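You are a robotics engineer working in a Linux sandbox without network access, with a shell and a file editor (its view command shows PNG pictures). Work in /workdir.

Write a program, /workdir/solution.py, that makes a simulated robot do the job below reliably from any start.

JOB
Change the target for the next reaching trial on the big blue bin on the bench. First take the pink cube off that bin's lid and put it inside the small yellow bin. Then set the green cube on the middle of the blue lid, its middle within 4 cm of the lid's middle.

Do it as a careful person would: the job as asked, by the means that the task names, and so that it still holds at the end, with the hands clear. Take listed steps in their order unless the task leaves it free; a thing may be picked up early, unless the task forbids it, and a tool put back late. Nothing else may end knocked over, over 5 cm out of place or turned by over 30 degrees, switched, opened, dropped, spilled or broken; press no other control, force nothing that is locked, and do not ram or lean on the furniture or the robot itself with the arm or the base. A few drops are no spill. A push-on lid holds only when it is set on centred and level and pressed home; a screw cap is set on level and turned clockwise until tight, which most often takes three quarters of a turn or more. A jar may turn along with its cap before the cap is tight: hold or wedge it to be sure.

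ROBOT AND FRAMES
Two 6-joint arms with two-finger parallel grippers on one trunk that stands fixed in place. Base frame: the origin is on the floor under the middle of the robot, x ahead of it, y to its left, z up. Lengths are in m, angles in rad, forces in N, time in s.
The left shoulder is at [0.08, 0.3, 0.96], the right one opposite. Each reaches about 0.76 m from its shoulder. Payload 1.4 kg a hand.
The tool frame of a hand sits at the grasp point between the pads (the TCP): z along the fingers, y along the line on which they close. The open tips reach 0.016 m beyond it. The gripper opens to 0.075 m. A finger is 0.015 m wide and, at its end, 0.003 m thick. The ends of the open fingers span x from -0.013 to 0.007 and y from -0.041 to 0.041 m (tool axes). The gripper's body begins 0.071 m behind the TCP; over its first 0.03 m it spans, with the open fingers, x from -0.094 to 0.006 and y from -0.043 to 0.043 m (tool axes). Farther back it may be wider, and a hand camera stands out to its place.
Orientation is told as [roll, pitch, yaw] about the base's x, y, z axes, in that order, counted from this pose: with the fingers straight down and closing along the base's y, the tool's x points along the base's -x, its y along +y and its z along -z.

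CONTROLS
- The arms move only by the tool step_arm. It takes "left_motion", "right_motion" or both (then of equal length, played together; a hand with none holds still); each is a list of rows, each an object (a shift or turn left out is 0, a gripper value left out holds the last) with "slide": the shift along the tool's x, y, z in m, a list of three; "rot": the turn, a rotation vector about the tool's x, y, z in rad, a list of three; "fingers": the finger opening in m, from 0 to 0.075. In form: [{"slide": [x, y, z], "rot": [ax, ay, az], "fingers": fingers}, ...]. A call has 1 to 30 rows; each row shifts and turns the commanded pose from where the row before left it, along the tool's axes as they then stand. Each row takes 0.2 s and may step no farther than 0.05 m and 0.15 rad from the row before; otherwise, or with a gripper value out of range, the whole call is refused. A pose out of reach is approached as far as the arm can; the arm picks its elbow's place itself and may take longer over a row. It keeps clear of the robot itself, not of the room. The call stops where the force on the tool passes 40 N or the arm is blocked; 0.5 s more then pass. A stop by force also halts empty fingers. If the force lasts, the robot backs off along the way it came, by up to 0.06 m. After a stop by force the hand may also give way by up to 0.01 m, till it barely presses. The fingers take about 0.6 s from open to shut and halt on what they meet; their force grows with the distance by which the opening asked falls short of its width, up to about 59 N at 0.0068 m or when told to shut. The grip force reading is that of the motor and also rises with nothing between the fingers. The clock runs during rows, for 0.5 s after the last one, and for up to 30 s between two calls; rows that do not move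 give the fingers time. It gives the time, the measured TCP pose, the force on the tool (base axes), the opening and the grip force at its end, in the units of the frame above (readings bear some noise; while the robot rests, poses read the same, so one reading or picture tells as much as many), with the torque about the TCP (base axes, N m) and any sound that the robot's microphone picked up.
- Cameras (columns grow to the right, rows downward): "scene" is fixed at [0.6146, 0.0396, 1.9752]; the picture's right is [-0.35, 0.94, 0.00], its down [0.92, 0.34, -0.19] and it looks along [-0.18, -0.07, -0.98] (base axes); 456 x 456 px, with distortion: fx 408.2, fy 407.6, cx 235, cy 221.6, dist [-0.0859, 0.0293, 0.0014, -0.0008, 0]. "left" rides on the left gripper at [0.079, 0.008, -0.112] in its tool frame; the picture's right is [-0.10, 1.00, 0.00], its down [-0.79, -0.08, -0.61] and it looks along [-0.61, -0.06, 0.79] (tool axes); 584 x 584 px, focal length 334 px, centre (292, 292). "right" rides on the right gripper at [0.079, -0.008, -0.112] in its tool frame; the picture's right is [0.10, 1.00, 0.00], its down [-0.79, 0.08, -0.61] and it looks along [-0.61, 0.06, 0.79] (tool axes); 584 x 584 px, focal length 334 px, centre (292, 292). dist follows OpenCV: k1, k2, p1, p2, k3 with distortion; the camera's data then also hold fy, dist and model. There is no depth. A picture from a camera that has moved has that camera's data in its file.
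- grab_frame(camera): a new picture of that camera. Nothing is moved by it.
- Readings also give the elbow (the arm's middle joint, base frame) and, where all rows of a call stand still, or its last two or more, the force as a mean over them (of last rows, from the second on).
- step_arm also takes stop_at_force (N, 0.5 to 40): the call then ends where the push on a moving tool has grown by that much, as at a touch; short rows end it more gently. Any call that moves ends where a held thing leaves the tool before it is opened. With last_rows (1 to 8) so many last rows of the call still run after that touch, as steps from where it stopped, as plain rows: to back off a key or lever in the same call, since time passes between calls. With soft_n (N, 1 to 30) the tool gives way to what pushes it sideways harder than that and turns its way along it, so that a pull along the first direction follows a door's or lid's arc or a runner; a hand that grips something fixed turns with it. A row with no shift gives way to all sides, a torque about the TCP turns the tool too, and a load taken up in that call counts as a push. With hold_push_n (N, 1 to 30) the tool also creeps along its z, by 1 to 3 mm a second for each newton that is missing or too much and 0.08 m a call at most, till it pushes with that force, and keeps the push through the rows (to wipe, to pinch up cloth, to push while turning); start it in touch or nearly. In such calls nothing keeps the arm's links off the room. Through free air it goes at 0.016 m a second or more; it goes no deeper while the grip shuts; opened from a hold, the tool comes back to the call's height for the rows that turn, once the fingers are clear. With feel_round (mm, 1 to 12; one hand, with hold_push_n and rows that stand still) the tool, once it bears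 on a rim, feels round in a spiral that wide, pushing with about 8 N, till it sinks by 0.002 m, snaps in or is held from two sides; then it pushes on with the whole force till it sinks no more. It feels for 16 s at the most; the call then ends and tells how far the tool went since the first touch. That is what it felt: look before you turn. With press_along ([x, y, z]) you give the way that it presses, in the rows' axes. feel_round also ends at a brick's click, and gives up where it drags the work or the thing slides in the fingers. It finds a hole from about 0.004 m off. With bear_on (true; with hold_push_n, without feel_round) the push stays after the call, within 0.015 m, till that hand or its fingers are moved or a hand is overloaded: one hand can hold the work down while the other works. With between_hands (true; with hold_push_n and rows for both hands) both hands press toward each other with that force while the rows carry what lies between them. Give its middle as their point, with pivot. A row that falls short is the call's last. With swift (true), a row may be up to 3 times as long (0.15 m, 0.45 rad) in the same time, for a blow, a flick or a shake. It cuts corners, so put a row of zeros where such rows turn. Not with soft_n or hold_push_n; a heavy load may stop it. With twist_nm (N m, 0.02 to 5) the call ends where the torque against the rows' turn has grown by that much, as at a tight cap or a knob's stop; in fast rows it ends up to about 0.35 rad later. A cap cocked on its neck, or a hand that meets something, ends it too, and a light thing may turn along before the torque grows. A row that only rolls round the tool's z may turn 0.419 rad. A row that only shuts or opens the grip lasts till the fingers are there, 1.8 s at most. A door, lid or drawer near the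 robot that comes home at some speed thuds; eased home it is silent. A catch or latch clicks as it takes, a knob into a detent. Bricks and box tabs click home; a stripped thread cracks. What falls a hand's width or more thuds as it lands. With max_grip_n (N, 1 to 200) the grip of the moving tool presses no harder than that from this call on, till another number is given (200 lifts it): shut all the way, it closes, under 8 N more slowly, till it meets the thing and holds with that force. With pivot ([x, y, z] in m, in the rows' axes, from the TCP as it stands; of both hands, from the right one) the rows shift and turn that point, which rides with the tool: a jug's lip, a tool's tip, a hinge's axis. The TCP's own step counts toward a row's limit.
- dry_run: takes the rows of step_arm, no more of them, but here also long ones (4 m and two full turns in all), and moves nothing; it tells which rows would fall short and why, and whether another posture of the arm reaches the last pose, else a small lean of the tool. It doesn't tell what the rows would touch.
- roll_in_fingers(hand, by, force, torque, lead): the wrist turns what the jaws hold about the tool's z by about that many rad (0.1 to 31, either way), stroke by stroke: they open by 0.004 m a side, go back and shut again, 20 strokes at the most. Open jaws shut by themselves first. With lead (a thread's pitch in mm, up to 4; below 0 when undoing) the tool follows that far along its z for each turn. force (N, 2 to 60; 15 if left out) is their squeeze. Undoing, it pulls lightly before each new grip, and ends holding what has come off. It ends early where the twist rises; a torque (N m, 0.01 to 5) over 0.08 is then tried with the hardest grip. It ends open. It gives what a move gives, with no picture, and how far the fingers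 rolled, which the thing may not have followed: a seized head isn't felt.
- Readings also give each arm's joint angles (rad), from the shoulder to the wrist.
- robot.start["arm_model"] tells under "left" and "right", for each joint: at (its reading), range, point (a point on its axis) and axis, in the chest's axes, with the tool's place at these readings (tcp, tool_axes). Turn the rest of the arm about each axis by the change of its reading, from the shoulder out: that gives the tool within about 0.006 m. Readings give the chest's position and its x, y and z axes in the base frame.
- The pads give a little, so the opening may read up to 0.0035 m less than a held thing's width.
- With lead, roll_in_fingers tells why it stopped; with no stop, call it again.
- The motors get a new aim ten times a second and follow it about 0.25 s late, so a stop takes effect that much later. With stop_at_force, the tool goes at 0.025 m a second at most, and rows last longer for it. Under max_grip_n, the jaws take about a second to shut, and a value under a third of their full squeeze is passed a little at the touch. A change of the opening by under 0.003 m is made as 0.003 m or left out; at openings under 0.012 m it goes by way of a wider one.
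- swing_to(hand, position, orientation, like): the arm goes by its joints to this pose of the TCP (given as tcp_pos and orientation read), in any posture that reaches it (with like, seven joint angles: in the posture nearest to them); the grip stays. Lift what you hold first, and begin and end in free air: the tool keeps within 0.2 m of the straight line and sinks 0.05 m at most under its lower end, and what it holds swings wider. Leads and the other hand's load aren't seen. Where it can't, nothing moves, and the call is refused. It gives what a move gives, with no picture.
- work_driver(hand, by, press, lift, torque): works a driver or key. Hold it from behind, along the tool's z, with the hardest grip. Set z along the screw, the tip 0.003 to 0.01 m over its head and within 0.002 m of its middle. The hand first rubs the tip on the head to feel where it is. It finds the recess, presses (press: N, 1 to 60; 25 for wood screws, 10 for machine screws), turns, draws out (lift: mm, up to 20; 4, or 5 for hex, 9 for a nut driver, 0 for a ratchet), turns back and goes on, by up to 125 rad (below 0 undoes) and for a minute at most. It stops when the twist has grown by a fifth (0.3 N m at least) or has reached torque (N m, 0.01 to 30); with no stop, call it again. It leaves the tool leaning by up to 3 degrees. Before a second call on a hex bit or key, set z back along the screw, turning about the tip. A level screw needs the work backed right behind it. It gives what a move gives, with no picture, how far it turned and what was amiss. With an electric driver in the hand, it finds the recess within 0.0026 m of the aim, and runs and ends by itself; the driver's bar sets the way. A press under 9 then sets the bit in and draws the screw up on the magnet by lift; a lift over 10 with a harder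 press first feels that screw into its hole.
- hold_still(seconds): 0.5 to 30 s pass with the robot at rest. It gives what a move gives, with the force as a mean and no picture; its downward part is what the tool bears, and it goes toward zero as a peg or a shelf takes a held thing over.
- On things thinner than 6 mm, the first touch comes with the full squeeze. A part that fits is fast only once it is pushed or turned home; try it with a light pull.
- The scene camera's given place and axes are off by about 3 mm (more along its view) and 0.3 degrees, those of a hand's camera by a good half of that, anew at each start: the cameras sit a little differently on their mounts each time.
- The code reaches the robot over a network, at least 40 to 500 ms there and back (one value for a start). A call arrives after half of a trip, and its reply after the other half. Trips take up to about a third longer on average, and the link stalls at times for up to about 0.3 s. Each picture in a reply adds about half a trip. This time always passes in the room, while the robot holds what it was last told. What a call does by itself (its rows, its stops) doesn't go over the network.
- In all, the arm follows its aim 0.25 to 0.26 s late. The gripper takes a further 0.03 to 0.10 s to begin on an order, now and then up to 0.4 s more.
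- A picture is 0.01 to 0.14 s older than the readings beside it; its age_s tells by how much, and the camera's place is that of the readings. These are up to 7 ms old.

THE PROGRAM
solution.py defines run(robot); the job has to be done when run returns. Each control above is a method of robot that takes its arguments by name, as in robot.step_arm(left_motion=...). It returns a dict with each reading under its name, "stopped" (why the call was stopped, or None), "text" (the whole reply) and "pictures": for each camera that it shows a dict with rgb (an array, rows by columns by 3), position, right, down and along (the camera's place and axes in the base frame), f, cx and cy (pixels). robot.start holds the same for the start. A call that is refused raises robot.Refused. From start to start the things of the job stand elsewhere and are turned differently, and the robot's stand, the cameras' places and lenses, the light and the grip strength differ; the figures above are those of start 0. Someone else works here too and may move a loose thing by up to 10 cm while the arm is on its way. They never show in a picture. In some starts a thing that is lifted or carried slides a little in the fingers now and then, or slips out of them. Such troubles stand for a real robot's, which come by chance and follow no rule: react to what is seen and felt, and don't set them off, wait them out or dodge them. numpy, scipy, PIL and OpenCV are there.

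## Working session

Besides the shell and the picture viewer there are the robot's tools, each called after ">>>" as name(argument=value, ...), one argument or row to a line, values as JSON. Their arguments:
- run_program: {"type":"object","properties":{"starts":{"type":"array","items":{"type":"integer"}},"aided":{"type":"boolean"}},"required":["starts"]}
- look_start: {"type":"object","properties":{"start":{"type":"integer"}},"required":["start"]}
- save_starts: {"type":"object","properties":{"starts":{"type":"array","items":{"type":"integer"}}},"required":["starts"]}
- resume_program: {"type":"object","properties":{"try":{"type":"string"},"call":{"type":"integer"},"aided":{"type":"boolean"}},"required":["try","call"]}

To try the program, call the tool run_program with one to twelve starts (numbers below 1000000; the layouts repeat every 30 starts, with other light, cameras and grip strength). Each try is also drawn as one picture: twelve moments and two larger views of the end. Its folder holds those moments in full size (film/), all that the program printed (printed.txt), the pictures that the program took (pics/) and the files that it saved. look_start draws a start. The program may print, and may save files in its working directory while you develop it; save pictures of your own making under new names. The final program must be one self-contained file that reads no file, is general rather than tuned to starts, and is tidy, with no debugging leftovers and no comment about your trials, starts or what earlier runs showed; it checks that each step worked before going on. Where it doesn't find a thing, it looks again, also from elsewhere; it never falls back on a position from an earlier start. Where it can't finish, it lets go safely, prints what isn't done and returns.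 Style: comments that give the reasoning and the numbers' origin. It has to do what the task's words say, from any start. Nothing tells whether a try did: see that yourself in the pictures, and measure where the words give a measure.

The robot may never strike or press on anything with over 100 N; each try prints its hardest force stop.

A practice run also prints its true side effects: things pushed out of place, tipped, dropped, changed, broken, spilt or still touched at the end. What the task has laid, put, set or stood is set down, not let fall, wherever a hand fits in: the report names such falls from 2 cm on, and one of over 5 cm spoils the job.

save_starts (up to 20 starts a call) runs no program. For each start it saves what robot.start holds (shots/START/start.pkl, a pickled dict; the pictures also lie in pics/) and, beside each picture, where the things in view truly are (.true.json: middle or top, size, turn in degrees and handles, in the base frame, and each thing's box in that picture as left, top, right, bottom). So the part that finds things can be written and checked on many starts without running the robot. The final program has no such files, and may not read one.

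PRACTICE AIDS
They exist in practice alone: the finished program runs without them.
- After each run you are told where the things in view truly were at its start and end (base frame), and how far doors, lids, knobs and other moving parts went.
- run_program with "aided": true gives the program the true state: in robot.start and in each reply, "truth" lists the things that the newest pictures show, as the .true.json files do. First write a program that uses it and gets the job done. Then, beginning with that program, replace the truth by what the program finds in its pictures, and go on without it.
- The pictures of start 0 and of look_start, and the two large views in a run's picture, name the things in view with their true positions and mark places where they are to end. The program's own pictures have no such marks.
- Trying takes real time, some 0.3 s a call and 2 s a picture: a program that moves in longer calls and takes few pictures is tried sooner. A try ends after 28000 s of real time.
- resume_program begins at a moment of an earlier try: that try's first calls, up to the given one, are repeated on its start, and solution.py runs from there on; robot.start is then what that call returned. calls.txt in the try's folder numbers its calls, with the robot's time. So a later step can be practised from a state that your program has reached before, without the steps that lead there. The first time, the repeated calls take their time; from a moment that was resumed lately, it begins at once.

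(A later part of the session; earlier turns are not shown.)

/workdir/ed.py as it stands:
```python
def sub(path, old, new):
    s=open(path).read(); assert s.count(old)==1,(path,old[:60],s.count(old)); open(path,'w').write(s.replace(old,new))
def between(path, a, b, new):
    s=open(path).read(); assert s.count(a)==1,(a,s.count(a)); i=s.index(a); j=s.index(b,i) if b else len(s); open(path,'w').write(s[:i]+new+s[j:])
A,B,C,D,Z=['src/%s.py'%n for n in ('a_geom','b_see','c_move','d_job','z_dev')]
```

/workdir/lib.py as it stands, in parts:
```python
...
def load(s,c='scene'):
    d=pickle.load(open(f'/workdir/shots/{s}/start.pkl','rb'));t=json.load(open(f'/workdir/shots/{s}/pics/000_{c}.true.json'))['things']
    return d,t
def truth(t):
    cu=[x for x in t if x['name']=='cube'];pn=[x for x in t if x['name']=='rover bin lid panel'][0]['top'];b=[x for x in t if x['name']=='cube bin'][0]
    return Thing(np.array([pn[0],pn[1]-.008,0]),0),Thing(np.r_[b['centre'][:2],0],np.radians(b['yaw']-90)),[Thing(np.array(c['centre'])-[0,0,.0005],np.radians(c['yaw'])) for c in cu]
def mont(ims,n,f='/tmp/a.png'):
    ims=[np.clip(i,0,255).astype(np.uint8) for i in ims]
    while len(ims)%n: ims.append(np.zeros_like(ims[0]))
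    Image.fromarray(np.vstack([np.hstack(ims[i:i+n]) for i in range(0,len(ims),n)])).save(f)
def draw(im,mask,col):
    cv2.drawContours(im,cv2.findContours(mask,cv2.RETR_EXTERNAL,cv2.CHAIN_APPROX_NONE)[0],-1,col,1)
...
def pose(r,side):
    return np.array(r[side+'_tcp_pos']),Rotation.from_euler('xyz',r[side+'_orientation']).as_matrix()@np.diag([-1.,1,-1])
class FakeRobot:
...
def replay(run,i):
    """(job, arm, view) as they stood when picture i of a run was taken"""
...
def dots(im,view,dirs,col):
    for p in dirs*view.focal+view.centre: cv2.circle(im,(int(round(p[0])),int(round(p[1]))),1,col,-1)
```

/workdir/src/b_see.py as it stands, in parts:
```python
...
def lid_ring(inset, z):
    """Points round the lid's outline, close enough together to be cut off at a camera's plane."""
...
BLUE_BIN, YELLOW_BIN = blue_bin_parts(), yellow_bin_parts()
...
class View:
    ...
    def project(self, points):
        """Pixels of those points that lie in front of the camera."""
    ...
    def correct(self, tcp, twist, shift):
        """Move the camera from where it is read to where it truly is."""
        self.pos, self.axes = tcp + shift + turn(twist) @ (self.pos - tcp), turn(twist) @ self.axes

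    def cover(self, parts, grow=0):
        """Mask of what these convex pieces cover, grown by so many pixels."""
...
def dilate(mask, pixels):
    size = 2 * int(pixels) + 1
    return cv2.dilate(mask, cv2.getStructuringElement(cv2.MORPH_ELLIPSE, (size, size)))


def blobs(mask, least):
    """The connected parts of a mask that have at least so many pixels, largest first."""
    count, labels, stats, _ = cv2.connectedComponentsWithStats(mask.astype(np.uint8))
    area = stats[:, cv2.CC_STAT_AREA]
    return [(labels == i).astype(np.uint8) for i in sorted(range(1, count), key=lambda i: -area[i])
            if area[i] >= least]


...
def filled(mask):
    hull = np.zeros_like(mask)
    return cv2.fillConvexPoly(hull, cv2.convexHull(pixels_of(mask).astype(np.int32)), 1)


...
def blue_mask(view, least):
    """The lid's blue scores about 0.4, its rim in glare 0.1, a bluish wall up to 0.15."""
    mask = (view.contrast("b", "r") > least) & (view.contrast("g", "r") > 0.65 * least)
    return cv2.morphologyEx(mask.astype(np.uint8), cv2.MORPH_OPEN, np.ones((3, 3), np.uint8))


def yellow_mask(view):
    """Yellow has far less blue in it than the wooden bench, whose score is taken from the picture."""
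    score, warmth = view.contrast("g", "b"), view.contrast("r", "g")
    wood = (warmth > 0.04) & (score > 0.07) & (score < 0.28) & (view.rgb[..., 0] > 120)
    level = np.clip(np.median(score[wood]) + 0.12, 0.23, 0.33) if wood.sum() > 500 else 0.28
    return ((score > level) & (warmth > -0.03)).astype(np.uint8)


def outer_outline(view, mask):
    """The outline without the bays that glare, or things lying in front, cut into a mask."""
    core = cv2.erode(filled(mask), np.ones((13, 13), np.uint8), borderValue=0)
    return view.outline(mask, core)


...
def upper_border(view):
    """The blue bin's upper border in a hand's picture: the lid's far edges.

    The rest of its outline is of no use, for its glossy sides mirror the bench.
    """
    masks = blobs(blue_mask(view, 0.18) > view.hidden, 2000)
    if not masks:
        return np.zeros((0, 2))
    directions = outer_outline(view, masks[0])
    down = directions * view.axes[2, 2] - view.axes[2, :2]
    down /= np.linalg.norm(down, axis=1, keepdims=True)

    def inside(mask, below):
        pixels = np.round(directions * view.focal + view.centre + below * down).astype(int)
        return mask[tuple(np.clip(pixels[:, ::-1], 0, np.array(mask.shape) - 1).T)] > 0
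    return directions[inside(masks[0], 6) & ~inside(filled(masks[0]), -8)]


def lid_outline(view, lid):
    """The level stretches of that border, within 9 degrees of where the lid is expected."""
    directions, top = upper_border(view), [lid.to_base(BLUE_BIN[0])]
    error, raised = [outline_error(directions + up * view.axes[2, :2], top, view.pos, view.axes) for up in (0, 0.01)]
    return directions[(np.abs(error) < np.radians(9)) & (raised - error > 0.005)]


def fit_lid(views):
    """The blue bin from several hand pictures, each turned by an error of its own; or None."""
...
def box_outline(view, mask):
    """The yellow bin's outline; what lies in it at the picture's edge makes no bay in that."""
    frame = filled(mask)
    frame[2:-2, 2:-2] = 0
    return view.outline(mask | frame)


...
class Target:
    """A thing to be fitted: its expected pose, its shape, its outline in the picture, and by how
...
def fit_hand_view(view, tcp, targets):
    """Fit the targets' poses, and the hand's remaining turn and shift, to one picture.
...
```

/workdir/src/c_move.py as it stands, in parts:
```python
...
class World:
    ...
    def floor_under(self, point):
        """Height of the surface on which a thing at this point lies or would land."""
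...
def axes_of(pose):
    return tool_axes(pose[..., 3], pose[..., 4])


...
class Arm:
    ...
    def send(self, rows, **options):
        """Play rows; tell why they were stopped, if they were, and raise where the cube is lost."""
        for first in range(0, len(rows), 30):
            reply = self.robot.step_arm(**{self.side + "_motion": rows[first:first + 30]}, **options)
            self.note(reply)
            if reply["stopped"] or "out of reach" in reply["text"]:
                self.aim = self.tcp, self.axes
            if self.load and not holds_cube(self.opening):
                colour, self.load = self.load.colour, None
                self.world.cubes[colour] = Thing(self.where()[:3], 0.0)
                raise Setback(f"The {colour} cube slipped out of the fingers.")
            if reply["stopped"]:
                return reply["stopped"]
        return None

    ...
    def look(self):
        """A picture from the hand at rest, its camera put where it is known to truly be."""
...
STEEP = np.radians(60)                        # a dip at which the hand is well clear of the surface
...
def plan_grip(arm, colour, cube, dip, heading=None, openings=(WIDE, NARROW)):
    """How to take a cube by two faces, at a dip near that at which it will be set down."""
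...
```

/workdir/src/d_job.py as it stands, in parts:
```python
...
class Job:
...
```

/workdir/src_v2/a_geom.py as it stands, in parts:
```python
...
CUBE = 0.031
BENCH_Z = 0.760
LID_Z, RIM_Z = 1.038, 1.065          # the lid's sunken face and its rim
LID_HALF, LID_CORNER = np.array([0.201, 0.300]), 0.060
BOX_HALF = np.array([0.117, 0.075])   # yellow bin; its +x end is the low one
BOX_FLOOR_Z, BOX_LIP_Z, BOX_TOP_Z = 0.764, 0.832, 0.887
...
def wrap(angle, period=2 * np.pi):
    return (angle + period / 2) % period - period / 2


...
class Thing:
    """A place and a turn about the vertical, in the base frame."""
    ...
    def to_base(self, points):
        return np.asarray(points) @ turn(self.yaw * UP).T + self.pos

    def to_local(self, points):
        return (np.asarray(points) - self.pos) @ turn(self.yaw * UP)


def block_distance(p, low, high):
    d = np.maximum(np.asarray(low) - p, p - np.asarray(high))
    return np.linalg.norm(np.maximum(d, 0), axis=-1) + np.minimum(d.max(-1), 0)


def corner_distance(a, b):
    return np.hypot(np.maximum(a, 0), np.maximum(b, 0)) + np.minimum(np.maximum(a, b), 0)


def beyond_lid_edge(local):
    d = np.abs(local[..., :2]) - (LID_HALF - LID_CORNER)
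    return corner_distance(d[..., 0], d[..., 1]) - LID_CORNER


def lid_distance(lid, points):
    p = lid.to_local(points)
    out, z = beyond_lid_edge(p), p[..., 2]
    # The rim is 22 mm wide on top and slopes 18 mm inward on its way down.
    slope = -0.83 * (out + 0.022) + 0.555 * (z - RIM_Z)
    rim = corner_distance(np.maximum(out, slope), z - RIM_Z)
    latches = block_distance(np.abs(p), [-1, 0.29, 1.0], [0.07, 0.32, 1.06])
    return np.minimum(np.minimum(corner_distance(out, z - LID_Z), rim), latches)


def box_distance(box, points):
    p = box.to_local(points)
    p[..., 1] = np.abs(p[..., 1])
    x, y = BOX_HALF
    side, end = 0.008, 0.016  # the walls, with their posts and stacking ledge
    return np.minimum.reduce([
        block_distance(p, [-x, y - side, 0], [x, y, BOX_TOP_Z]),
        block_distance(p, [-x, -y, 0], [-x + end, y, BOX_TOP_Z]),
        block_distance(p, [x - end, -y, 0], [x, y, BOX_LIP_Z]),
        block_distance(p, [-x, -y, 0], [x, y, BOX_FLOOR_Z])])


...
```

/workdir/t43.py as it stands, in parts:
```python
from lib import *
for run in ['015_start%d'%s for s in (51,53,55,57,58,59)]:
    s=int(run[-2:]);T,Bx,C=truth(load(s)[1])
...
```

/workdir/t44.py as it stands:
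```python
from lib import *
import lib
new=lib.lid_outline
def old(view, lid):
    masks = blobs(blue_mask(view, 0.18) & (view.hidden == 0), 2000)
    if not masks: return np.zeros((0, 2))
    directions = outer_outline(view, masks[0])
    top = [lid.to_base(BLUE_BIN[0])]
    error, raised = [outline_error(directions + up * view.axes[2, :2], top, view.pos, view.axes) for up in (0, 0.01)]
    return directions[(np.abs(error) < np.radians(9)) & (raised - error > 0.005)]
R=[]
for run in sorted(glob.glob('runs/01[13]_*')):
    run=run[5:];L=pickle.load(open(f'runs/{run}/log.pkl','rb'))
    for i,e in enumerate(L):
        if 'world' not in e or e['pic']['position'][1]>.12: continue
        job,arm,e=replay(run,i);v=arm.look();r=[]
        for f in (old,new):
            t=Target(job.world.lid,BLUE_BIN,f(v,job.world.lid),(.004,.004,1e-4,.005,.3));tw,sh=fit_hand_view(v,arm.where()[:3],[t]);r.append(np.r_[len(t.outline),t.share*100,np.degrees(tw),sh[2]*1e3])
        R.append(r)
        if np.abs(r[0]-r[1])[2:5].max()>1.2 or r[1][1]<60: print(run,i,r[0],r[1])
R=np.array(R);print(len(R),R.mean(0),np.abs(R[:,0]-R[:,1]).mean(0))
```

```bash
cd /workdir && cat > t45.py <<'E'
from lib import *
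ims=[]
for a in sys.argv[1:]:
    run,i=a.split(':');job,arm,e=replay(run,int(i));v=arm.look();im=e['pic']['rgb'].copy()
    draw(im,(blue_mask(v,.18)>v.hidden).astype(np.uint8),(255,255,0));draw(im,v.cover([job.world.lid.to_base(BLUE_BIN[0])]),(0,255,0));dots(im,v,lid_outline(v,job.world.lid),(255,0,0))
    im=cv2.resize(im[::-1,::-1][150:],(470,349));cv2.putText(im,a,(3,12),0,.45,(255,255,255));ims.append(im)
mont(ims,min(4,len(ims)))
E
python t45.py 011_start18:10 011_start19:9 011_start8:2 011_start8:12 013_start33:16 013_start36:4 013_start43:2 013_start43:4; cut -c1-150 runs/013_start43/trace.txt | sed -n 1,48p | grep -v learn
```

```text
   0.0 #0 mode {}
   0.0 #0 scene True ([656.0, -199.0], -180) ([588.0, 288.0], 28)
   5.6 #1 left go [348 360 980 h12 d78] [270 450 1120 h30 d60] err [ 1.1 -0.1 -4.2] [-0.   0.6] F [ 1.3  0.1 -1.8] op 75.0 sl 17
  11.3 #2 right go [291 -301 885 h0 d90] [283 -336 944 h-7 d82] [270 -450 1120 h-30 d60] err [-0.1 -1.  -1.5] [-0.  0.] F [ 0.7  0.5 -0.8] op 75.0 sl 
  11.3 #3 PIC 0 scene
  11.3 #3 scene True ([656.0, -200.0], -180) ([588.0, 289.0], 27)
  11.3 #3 located pink [ 596.7  -28.8 1053.5] 
  11.3 #3 CHOOSE pink right cost 8.9 [582 -29 1062 h0 d36] relay (array([ 536.4,   20.5, 1038. ,    0. ]), 40)
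  16.7 #4 right fingers 0.066 -> 66.0 0.1
  23.7 #5 right go [547 -29 1122 h0 d30] err [-0.3 -3.1  3.6] [-0.1  0. ] F [-2.1 -1.  -0.8] op 66.0 sl 19
  23.7 #6 PIC 1 right
  23.7 #6    fit 1.00/146 1.00/71 [-0.  -2.   0.6] [-2.2  3.8  4.9]
  23.7 #6    cube pink True [ 603.1  -27.8 1054.7] -179 in tool [39.7 -0.6 87.8] 
  27.0 #7 right go [565 -28 1096 h0 d31] err [-1.1 -0.3  4.3] [-0.1 -0.4] F [-7.1 -4.7 -3.6] op 66.0 sl 15
  27.0 #8 PIC 2 right
  27.0 #8    fit 0.00/0 1.00/71 [-0.   0.1  0. ] [-0.1  0.7 -0.9]
  27.0 #8    cube pink True [ 603.5  -29.6 1054.7] -179 in tool [18.4 -2.2 56.7] 
  30.4 #9 right go [583 -30 1066 h0 d34] err [-0.9  1.   1.9] [ 0.1 -0.3] F [-6.1 -4.3 -3.7] op 66.0 sl 11
  34.3 #10 right fingers 0.0 -> 30.6 11.4
  37.0 #11 right go [548 -28 1126 h0 d28] err [  2.1   1.3 -10.9] [0.2 1.2] F [ 0.2 -1.1 -3.5] op 30.6 sl 19
  37.0 #11 PICKED pink [-0.8 -0.  24.8]
  40.7 #12 right go [494 -15 1130 h40 d38] err [ 0.8  1.4 -1.8] [-0.3 -0.1] F [-2.5 -0.8 -2.6] op 30.6 sl 25
  40.7 #13 PIC 3 right
  40.7 #13    held [-1.7 -0.  26.2]
  40.7 #13    fit 0.86/116 [ 0.3 -0.1  0.2] [-0.2  0.6  3.5]
  43.9 #14 right go [510 -2 1091 h40 d38] err [-2.5 -1.7  8.2] [-0.1 -0.7] F [ 0.2 -0.7  1.4] op 30.6 sl 38
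  43.9 #15 PIC 4 right
  43.9 #15    held [-1.2 -0.  24.7]
  47.2 #16 right go [521 8 1069 h40 d38] err [ 0.4 -0.8  3.5] [-0.1 -0.2] F [-4.  -3.9 -0.6] op 30.6 sl 41
  48.9 #17 right fingers 0.048 -> 47.6 0.1
  51.7 #18 right go [493 -16 1130 h40 d38] err [  1.4   3.1 -10.1] [-0.2  1.1] F [-3.1 -0.7 -5.5] op 47.6 sl 27
  51.7 #18 PLACED
  60.2 #20 right go [270 -450 1120 h-30 d60] err [ 0.5 -0.  -0.8] [ 0.1 -0.2] F [-0.5  1.4 -1.8] op 47.6 sl 18
  60.2 #21 PIC 5 scene
  60.2 #21 scene True ([656.0, -200.0], -180) ([587.0, 289.0], 27)
  60.2 #21 located pink [ 532.3   16.3 1053.5] 
  60.2 #21 CHOOSE pink left cost 1.4 [529 19 1061 h-45 d46] relay None
  65.3 #22 left fingers 0.066 -> 66.0 0.1
  73.9 #24 left go [441 151 1115 h-26 d50] [498 51 1114 h-45 d46] err [1.  1.9 4.2] [ 0.8 -0.7] F [-4.5  2.9 -4.8] op 66.0 sl 13
  73.9 #25 PIC 6 left
  73.9 #25    fit 0.87/94 1.00/69 [1.9 2.3 0.3] [  0.2   2.8 -11.2]
  73.9 #25    cube pink True [ 531.4   10.9 1053.9] 38 in tool [-5.1 -9.6 76.2] 
  78.1 #26 left go [501 52 1111 h-45 d46] [506 41 1122 h-50 d40] err [ 1.3 -0.8 -6.9] [0.1 1.2] F [ 3.8 -2.1  0.8] op 66.0 sl 23
  80.0 #27 left go [518 28 1091 h-50 d43] err [-1.8  2.6  3.1] [ 0.  -0.4] F [-3.7  3.3 -3.5] op 66.0 sl 21
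```

View /tmp/a.png

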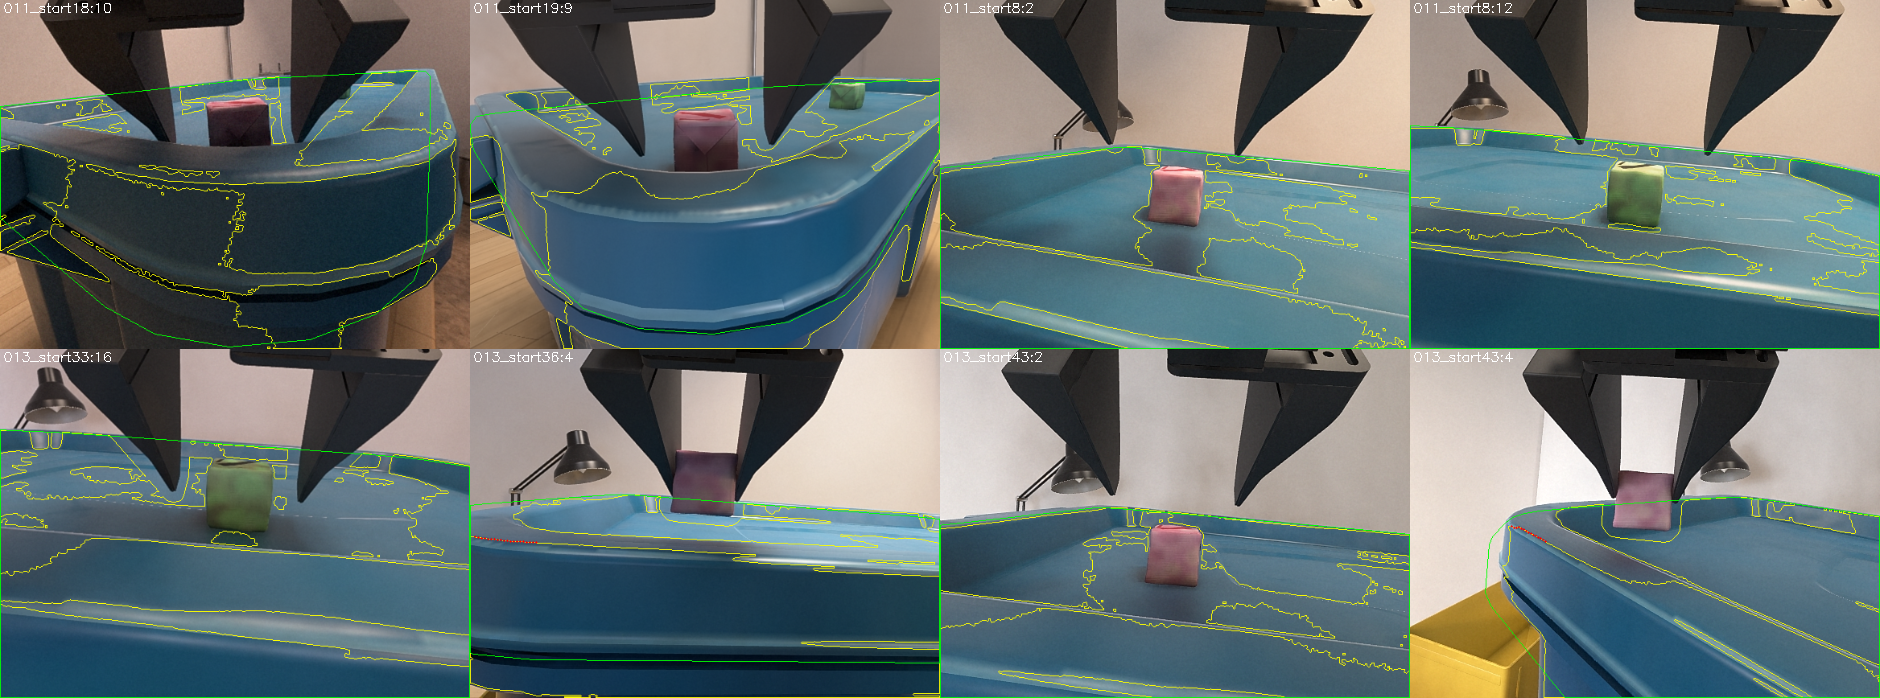

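```bash
cd /workdir && python - <<'E'
from ed import *
sub(B,'''    masks = blobs(blue_mask(view, 0.18) > view.hidden, 2000)
    if not masks:
        return np.zeros((0, 2))
    directions = outer_outline(view, masks[0])
''','''    blue = blue_mask(view, 0.18) > view.hidden
    # Seen from close by, bands of glare cut the bin into pieces.
    groups = blobs(dilate(blue.astype(np.uint8), 15), 5000)
    if not groups:
        return np.zeros((0, 2))
    mask = groups[0] & blue
    directions = outer_outline(view, mask)
''')
sub(B,'''    def inside(mask, below):
        pixels = np.round(directions * view.focal + view.centre + below * down).astype(int)
        return mask[tuple(np.clip(pixels[:, ::-1], 0, np.array(mask.shape) - 1).T)] > 0
    return directions[inside(masks[0], 6) & ~inside(filled(masks[0]), -8)]''','''    def inside(area, below):
        pixels = np.round(directions * view.focal + view.centre + below * down).astype(int)
        return area[tuple(np.clip(pixels[:, ::-1], 0, np.array(area.shape) - 1).T)] > 0
    return directions[inside(mask, 6) & ~inside(filled(mask), -8)]''')
E
python t44.py; cat > t46.py <<'E'
from lib import *
for run in ['015_start%d'%s for s in (51,53,55,57,58,59)]:
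    s=int(run[-2:]);T=truth(load(s)[1])[0]
    lid=fit_lid([replay(run,i)[1].look() for i in (0,1,5,6)])
    print(s,lid and ((lid.pos-T.pos)[:2]*1e3,'%.1f'%np.degrees(wrap(lid.yaw,np.pi))))
E
python t46.py
```

```text
011_start10 1 [174.   82.2  -6.9   2.3  -0.3  -5.5] [154.   98.7  -5.1   1.8  -0.3  -9.8]
011_start10 19 [131.   90.8  -3.1  -0.8   0.5  14.1] [188.   99.5   0.1   0.3   0.    0.9]
011_start14 4 [121.   94.2   0.1   1.3  -0.3   8.2] [82.  93.9  0.4 -0.  -0.   0.4]
011_start16 4 [162.   98.1  -2.   -3.4   0.    9.4] [133.  100.    0.3   1.   -0.1   4.4]
011_start19 8 [69.  73.9  0.6 -3.3  0.1  5.8] [ 80.  100.    0.1   0.7  -0.    2.4]
011_start19 9 [0. 0. 0. 0. 0. 0.] [ 85.  100.    0.4   4.6  -0.1   2.4]
011_start7 4 [145.   93.1  -2.2  -6.2   0.    8.9] [125.   96.   -0.    0.9  -0.1   4.6]
011_start8 1 [99.  82.8 -6.2 -2.7  0.  11.8] [82.  98.8 -1.6 -1.9  0.4 -0.3]
011_start8 3 [20.  65.   0.2 -0.   0.   0.3] [61.  75.4 -1.5  0.6  0.2 -1. ]
011_start8 4 [89.  87.6 -2.2 -9.   0.   7.2] [78.  96.2 -1.   1.6  0.   4. ]
013_start31 4 [131.   99.2  -1.4  -3.1  -0.    6.8] [ 92.  100.    0.1   1.    0.    5.1]
013_start33 18 [150.   77.3  -3.5  -1.7   0.2   5.6] [94.  98.9 -0.3  0.2  0.1  0.7]
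013_start35 3 [128.   96.9  -4.1   0.3   0.1  11.2] [114.  100.    0.2   0.6   0.1   2. ]
013_start36 4 [20.  35.   3.1 -3.   0.1 11.4] [108.   94.4   0.7   0.2   0.    1.8]
013_start40 3 [124.   83.1  -4.4   0.4   0.1   8.4] [116.   99.1  -0.5   0.1  -0.    1. ]
013_start41 2 [160.   97.5  -0.3   2.3  -0.   10.5] [99.  98.  -0.2  0.4  0.   2.3]
013_start41 10 [70.  74.3  1.4 -0.3 -0.   3.8] [171.  100.    0.    0.1   0.1  -0.1]
013_start42 3 [144.   85.4   0.2   1.   -0.1   5.8] [120.   97.5   0.4  -0.4   0.1  -0.1]
013_start43 4 [25.  32.   1.7  0.2  0.   5.4] [76.  93.4 -0.4 -0.1  0.2 -0.4]
234 [[129.2  91.7  -0.2   0.    0.1   0.8]
 [133.7  97.7  -0.1   0.2   0.1   0.3]] [21.7  6.2  0.2  0.3  0.   0.9]
51 (array([ 2.8, -2.3]), '-1.8')
53 (array([-9.7,  2.8]), '-3.7')
55 (array([-6.7,  6.7]), '-0.2')
57 (array([-6.2, -6.2]), '-0.3')
58 (array([-2.2, -2.9]), '2.6')
59 (array([6. , 2.7]), '1.3')
```

```bash
cd /workdir && cat > t47.py <<'E'
from lib import *
ims=[]
for run,i in [('015_start55',1),('015_start57',1),('014_start54',7),('014_start55',0),('014_start53',2),('014_start51',2)]:
    s=int(run[-2:]);T,Bx,_=truth(load(s)[1]);job,arm,e=replay(run,i);v=arm.look()
    ts=[Target(T,BLUE_BIN,lid_outline(v,T),(1e-4,1e-4,1e-4,1e-4,.3))]
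    for m in blobs(yellow_mask(v)>v.hidden,3000)[:1]: ts.append(Target(Bx,YELLOW_BIN,box_outline(v,m),(1e-4,1e-4,1e-4,1e-4,.3)))
    tw,sh=fit_hand_view(v,arm.tcp,ts);v.correct(arm.tcp,tw,sh);im=np.clip(e['pic']['rgb'].astype(float)**.8*3,0,255).astype(np.uint8)
    for ins,z,c in [(0,RIM_Z-.008,(0,255,0)),(0.0,1.01,(0,255,0)),(.05,BENCH_Z,(255,0,0)),(.035,BENCH_Z,(255,255,0))]:
        cv2.polylines(im,[v.project(T.to_base(lid_ring(ins,z))).astype(np.int32)],False,c,1)
    ims.append(im[::-1,::-1][170:])
mont(ims,3)
E
python t47.py
```

```text
(no output)
```

View /tmp/a.png

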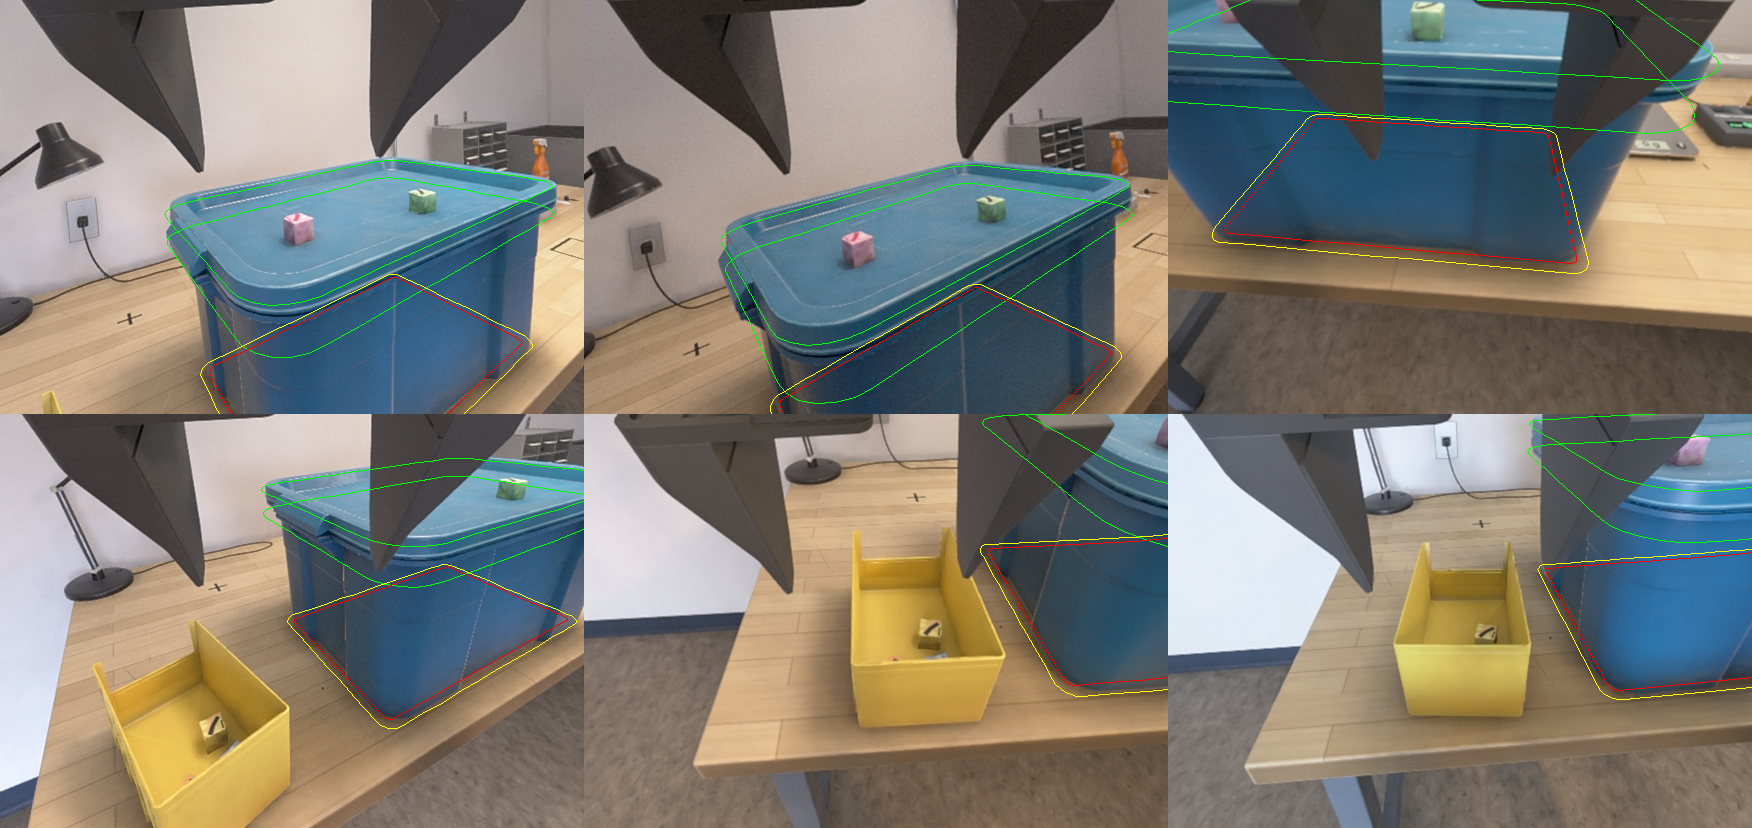

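```bash
cd /workdir && cat > t48.py <<'E'
from lib import *
rng=np.random.default_rng(0)
for s in (22,3,1):
    d,t=load(s);T,Bx,_=truth(t);job=Job(FakeRobot(d));w=job.world;w.lid,w.box=T,Bx;a=job.arms[0]
    print('start',s,T.pos*1e3,Bx.pos*1e3,np.degrees(Bx.yaw))
    for x in np.arange(.70,.37,-.05):
        row=''
        for y in np.arange(.5,-.01,-.025):
            p=np.array([x,y,BENCH_Z+CUBE/2])
            if w.floor_under(p)!=BENCH_Z or box_distance(Bx,p[None])[0]<.015: row+='Y';continue
            if beyond_lid_edge(T.to_local(p))<-.03: row+='B';continue
            c=Thing(p,rng.uniform(0,1.57));w.cubes={'pink':c};pl=plan_grip(a,'pink',c,STEEP)
            row+='.' if np.isinf(pl.cost) else 'o' if pl.cost<8 else '?'
        print('%.2f'%x,row)
E
python t48.py > /tmp/o1; python - <<'E'
from ed import *
between(A,'def lid_distance(','def box_distance(','''def lid_distance(lid, points):
    p = lid.to_local(points)
    out, z = beyond_lid_edge(p), p[..., 2]
    under = COLLAR_Z - z
    top = corner_distance(out, np.maximum(z - LID_Z, under))
    # The rim is 22 mm wide on top and slopes 18 mm inward on its way down.
    slope = -0.83 * (out + 0.022) + 0.555 * (z - RIM_Z)
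    rim = corner_distance(np.maximum(out, slope), np.maximum(z - RIM_Z, under))
    # The tub stands back by 2 cm under the collar and by 4 cm at its foot.
    tub = corner_distance(out + 0.02 + 0.08 * np.maximum(under, 0), z - LID_Z)
    latches = block_distance(np.abs(p), [0, 0.29, COLLAR_Z], [0.07, 0.32, 1.06])
    return np.minimum.reduce([top, rim, tub, latches])


''')
sub(A,"LID_Z, RIM_Z = 1.038, 1.065          # the lid's sunken face and its rim\n","LID_Z, RIM_Z = 1.038, 1.065           # the lid's sunken face and its rim\nCOLLAR_Z = 1.0                        # the lower edge of the blue bin's collar, just under the lid\n")
E
python t48.py > /tmp/o2; paste /tmp/o1 /tmp/o2
```

```text
start 22 [ 560. -200.    0.] [512. 243.   0.] 5.0	start 22 [ 560. -200.    0.] [512. 243.   0.] 5.0
0.70 ooooooo??oo??.....BBB	0.70 ooooooo??oo??.....BBB
0.65 oooooo?...........BBB	0.65 oooooo?...........BBB
0.60 oooooo?YYYYYYY....BBB	0.60 oooooo?YYYYYYY....BBB
0.55 oooooooYYYYYYY....BBB	0.55 oooooooYYYYYYY....BBB
0.50 oooooooYYYYYYY....BBB	0.50 oooooooYYYYYYY....BBB
0.45 oooooooYYYYYYYY...BBB	0.45 oooooooYYYYYYYY...BBB
0.40 ooooooooYYYYYYY?..BBB	0.40 ooooooooYYYYYYYoooBBB
start 3 [ 610. -200.    0.] [548. 303.   0.] 22.0	start 3 [ 610. -200.    0.] [548. 303.   0.] 22.0
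0.70 oo??.??....o?o....BBB	0.70 oo??.??....o?o....BBB
0.65 ooo.YYYYYYY.??....BBB	0.65 ooo.YYYYYYY.??....BBB
0.60 ooo.YYYYYYY...?...BBB	0.60 ooo.YYYYYYY...?...BBB
0.55 ooooYYYYYYYY......BBB	0.55 ooooYYYYYYYY..??..BBB
0.50 oooooYYYYYYYY.....BBB	0.50 oooooYYYYYYYY.?o?.BBB
0.45 ooooooYYYYYYYoo??.BBB	0.45 ooooooYYYYYYYoooooBBB
0.40 oooooooYooooooooooo?o	0.40 oooooooYooooooooooooo
start 1 [ 660. -200.    0.] [597. 317.   0.] 23.0	start 1 [ 660. -200.    0.] [597. 317.   0.] 23.0
0.70 o??.YYYYYY..o.....BBB	0.70 o??.YYYYYY..o.....BBB
0.65 oooYYYYYYYY..o?...BBB	0.65 oooYYYYYYYY..o??..BBB
0.60 ooo?YYYYYYYY.??...BBB	0.60 ooo?YYYYYYYY.????.BBB
0.55 oooooYYYYYYYY.?...BBB	0.55 oooooYYYYYYYY.?o?.BBB
0.50 ooooo?YYYYYYoooo..BBB	0.50 ooooo?YYYYYYooooooBBB
0.45 ooooooYooooooooooooo.	0.45 ooooooYoooooooooooooo
0.40 ooooooooooooooooooooo	0.40 ooooooooooooooooooooo
```

```bash
cd /workdir && cat runs/0{09,10,11,12,13}_*/trace.txt | grep '!!' | cut -c12-420 | sed -E 's/[0-9]+(\.[0-9]+)?/N/g' | sort | uniq -c | sort -rn | cut -c1-380 | head -20; grep -B2 -A3 -h leant runs/012_start21/trace.txt | cut -c1-260 | head -20
```

```text
      6   !! None ["right hand out of reach, approached as far as the arm can: row N (row N: the arm can't take that pose from this posture; short by N m and N rad)"]
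      5   !! None ["left hand out of reach, approached as far as the arm can: row N (row N: the arm can't take that pose from this posture; short by N m and N rad)"]
      1  !! None ["right hand out of reach, approached as far as the arm can: row N (row N: the arm can't take that pose from this posture; short by N m and N rad)"]
      1   !! stopped in row N (left hand): the held thing left the tool; the commanded pose is now the measured one ['stopped in row N (left hand): the held thing left the tool; the commanded pose is now the measured one']
      1   !! None ['the left forearm leant on something, up to N N']
      1   !! None ['right hand out of reach, approached as far as the arm can: row N (row N: joint N at its end (N is at the shoulder); short by N m and N rad)']
      1   !! None ['heard: thud, thud']
      1   !! None ['heard: thud']
 207.6 #87 CHOOSE pink left cost 2.3 [401 220 784 h70 d44] relay None
 215.1 #88 right go [270 -450 1120 h-30 d60] err [-1.2  2.1  0.3] [ 0.1 -0.1] F [-0.8  0.9 -0.2] op 66.0 sl 22
 220.9 #89   !! None ['the left forearm leant on something, up to 7 N']
 220.9 #89 left go [355 241 973 h60 d48] [384 172 925 h70 d44] err [-1.9  2.4  2.9] [ 0.1 -0.1] F [-2.3  3.4 -0.4] op 66.0 sl 7
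 220.9 #90 PIC 42 left
 220.9 #90 pick SETBACK The pink cube is not where it was seen.
```

```bash
cd /workdir && python - <<'E'
from ed import *
sub(C,'''            if reply["stopped"]:
                return reply["stopped"]
        return None''','''            if reply["stopped"] or "leant on" in reply["text"]:
                return reply["stopped"] or "It leant on something."
        return None''')
E
cat > t49.py <<'E'
from lib import *
import collections
cnt=collections.defaultdict(list)
for s in range(30):
    T=truth(load(s)[1])[0];cnt[tuple(np.round(T.pos[:2],2))].append(s)
print({(float(k[0]),float(k[1])):v for k,v in cnt.items()})
d,t=load(1);T,Bx,_=truth(t)
for ly in (-.15,-.2,-.25):
  for dx in (0,.005,.01,.015,.02,.03):
    job=Job(FakeRobot(d));w=job.world;w.lid=Thing(np.array([.66,ly,0]),0.);w.box=Bx
    w.cubes={'pink':Thing(np.array([.6+dx,ly+.17,LID_Z+CUBE/2]),0.)}
    o=''
    for a in job.arms:
        p=plan_grip(a,'pink',w.cubes['pink'],STEEP)
        o+=' %s %.1f'%(a.side[0],p.cost)+('' if p.pose is None else ' h%.0f d%.0f off%s'%(*np.degrees(p.pose[3:]),axes_of(p.pose).T@(p.cube-p.pose[:3])*1e3))
    print(ly,dx,o)
E
python t49.py
```

```text
{(0.61, -0.25): [0, 9, 17, 18, 19], (0.66, -0.2): [1, 6, 7, 8, 13, 14, 16, 27], (0.56, -0.25): [2], (0.61, -0.2): [3, 5, 10, 15, 24, 26, 28], (0.56, -0.15): [4], (0.61, -0.15): [11, 12, 21, 29], (0.56, -0.2): [20, 22, 23], (0.66, -0.25): [25]}
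-0.15 0  l 9.1 h0 d34 off[-2.  0. 17.] r 13.1 h5 d32 off[-2. -0. 20.]
-0.15 0.005  l 14.7 h0 d34 off[-2.  0. 20.] r 18.4 h5 d32 off[-2.  0. 23.]
-0.15 0.01  l 21.1 h0 d32 off[-2.  0. 23.] r inf
-0.15 0.015  l inf r inf
-0.15 0.02  l inf r inf
-0.15 0.03  l inf r inf
-0.2 0  l 14.6 h-10 d32 off[-2. -0. 20.] r 8.8 h0 d34 off[-2.  0. 17.]
-0.2 0.005  l inf r 13.2 h0 d34 off[-2.  0. 20.]
-0.2 0.01  l inf r 19.9 h0 d34 off[-2.  0. 23.]
-0.2 0.015  l inf r inf
-0.2 0.02  l inf r inf
-0.2 0.03  l inf r inf
-0.25 0  l inf r 6.2 h5 d42 off[-2.  0. 17.]
-0.25 0.005  l inf r 10.1 h5 d42 off[-2.  0. 20.]
-0.25 0.01  l inf r 14.9 h10 d42 off[-2.  0. 20.]
-0.25 0.015  l inf r 20.1 h15 d42 off[-2. -0. 23.]
-0.25 0.02  l inf r 23.4 h20 d40 off[ 6.  0. 20.]
-0.25 0.03  l inf r 20.5 h35 d36 off[2. 0. 5.]
```

```bash
cd /workdir && for d in runs/01[013]_start{1,6,7,8,13,14,16,27,31,36,38,43} runs/012_start27; do [ -d $d ] || continue; echo $d $(awk '/scene True/&&!l{l=$5} /located pink/&&!a{a=$5$6} /CHOOSE/&&!c{c=$7" "$8" "$12} /cube pink True/&&!p{b=b" "$6$7} /PICKED/&&!p{p=$0; sub(/.*pink/,"",p)} /held/&&!h{h=$0;sub(/.*held/,"",h)} END{print l,"| scene",a,"|",c,"| hand",b,"| picked",p,"held",h}' $d/trace.txt) | cut -c1-210; done
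```

```text
runs/010_start1 ([661.0, | scene [602. | 11.5 [590 d36] | hand [605.7 [604.4 [604.2 [605.1 [603.8 [603.5 [604.5 [604.4 [604.1 [604. [603.3 [603.4 | picked [-1.9 -0. 16.3] held [ 0.1 0. 13.5]
runs/010_start6 ([663.0, | scene [602.2 | 9.2 [590 d36] | hand [603.6 [604.1 | picked [-1.6 -0. 13.1] held [-1. 0. 2.]
runs/011_start7 ([662.0, | scene [601.7 | 9.2 [586 d34] | hand [601.7 [603.8 | picked [-3.1 -0. 16.5] held [-4.6 0. 12.5]
runs/011_start8 ([659.0, | scene [599.1 | 7.8 [584 d36] | hand [601.3 [601.5 | picked [-2.6 0. 20.7] held [-3.1 0. 19.2]
runs/011_start13 ([661.0, | scene [600.6 | 9.6 [586 d36] | hand [602.6 [605.3 | picked [ 1.4 -0. 21.3] held [-0.4 0. 13. ]
runs/011_start14 ([645.0, | scene [585. | 7.5 [570 d38] | hand [589.9 [594.7 | picked [-3.2 -0. 20.2] held [-4.8 -0. 27.3]
runs/011_start16 ([665.0, | scene [604.5 | 8.8 [589 d34] | hand [603.3 [602.7 | picked [-1.3 0. 18.6] held [-3.5 0. 11.3]
runs/013_start31 ([666.0, | scene [604. | 8.4 [589 d36] | hand [604.4 [606.7 | picked [-3.3 -0. 15.1] held [-0.7 -0. 10.2]
runs/013_start36 ([665.0, | scene [603.7 | 8.0 [589 d36] | hand [602.9 [604.3 | picked [ 0.8 -0. 14.6] held [-2.2 -0. 7.9]
runs/013_start38 ([653.0, | scene [592.7 | 9.3 [578 d36] | hand [596.8 [599.4 | picked [-1.1 -0. 20.1] held [-3.5 -0. 21.2]
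runs/013_start43 ([656.0, | scene [596.7 | 8.9 [582 d36] | hand [603.1 [603.5 | picked [-0.8 -0. 24.8] held [-1.7 -0. 26.2]
runs/012_start27 ([659.0, | scene [601.5 | 10.5 [584 d34] | hand [601.3 [598.5 | picked [ 0.6 -0. 21.9] held [-10.2 0. 18.4]
```

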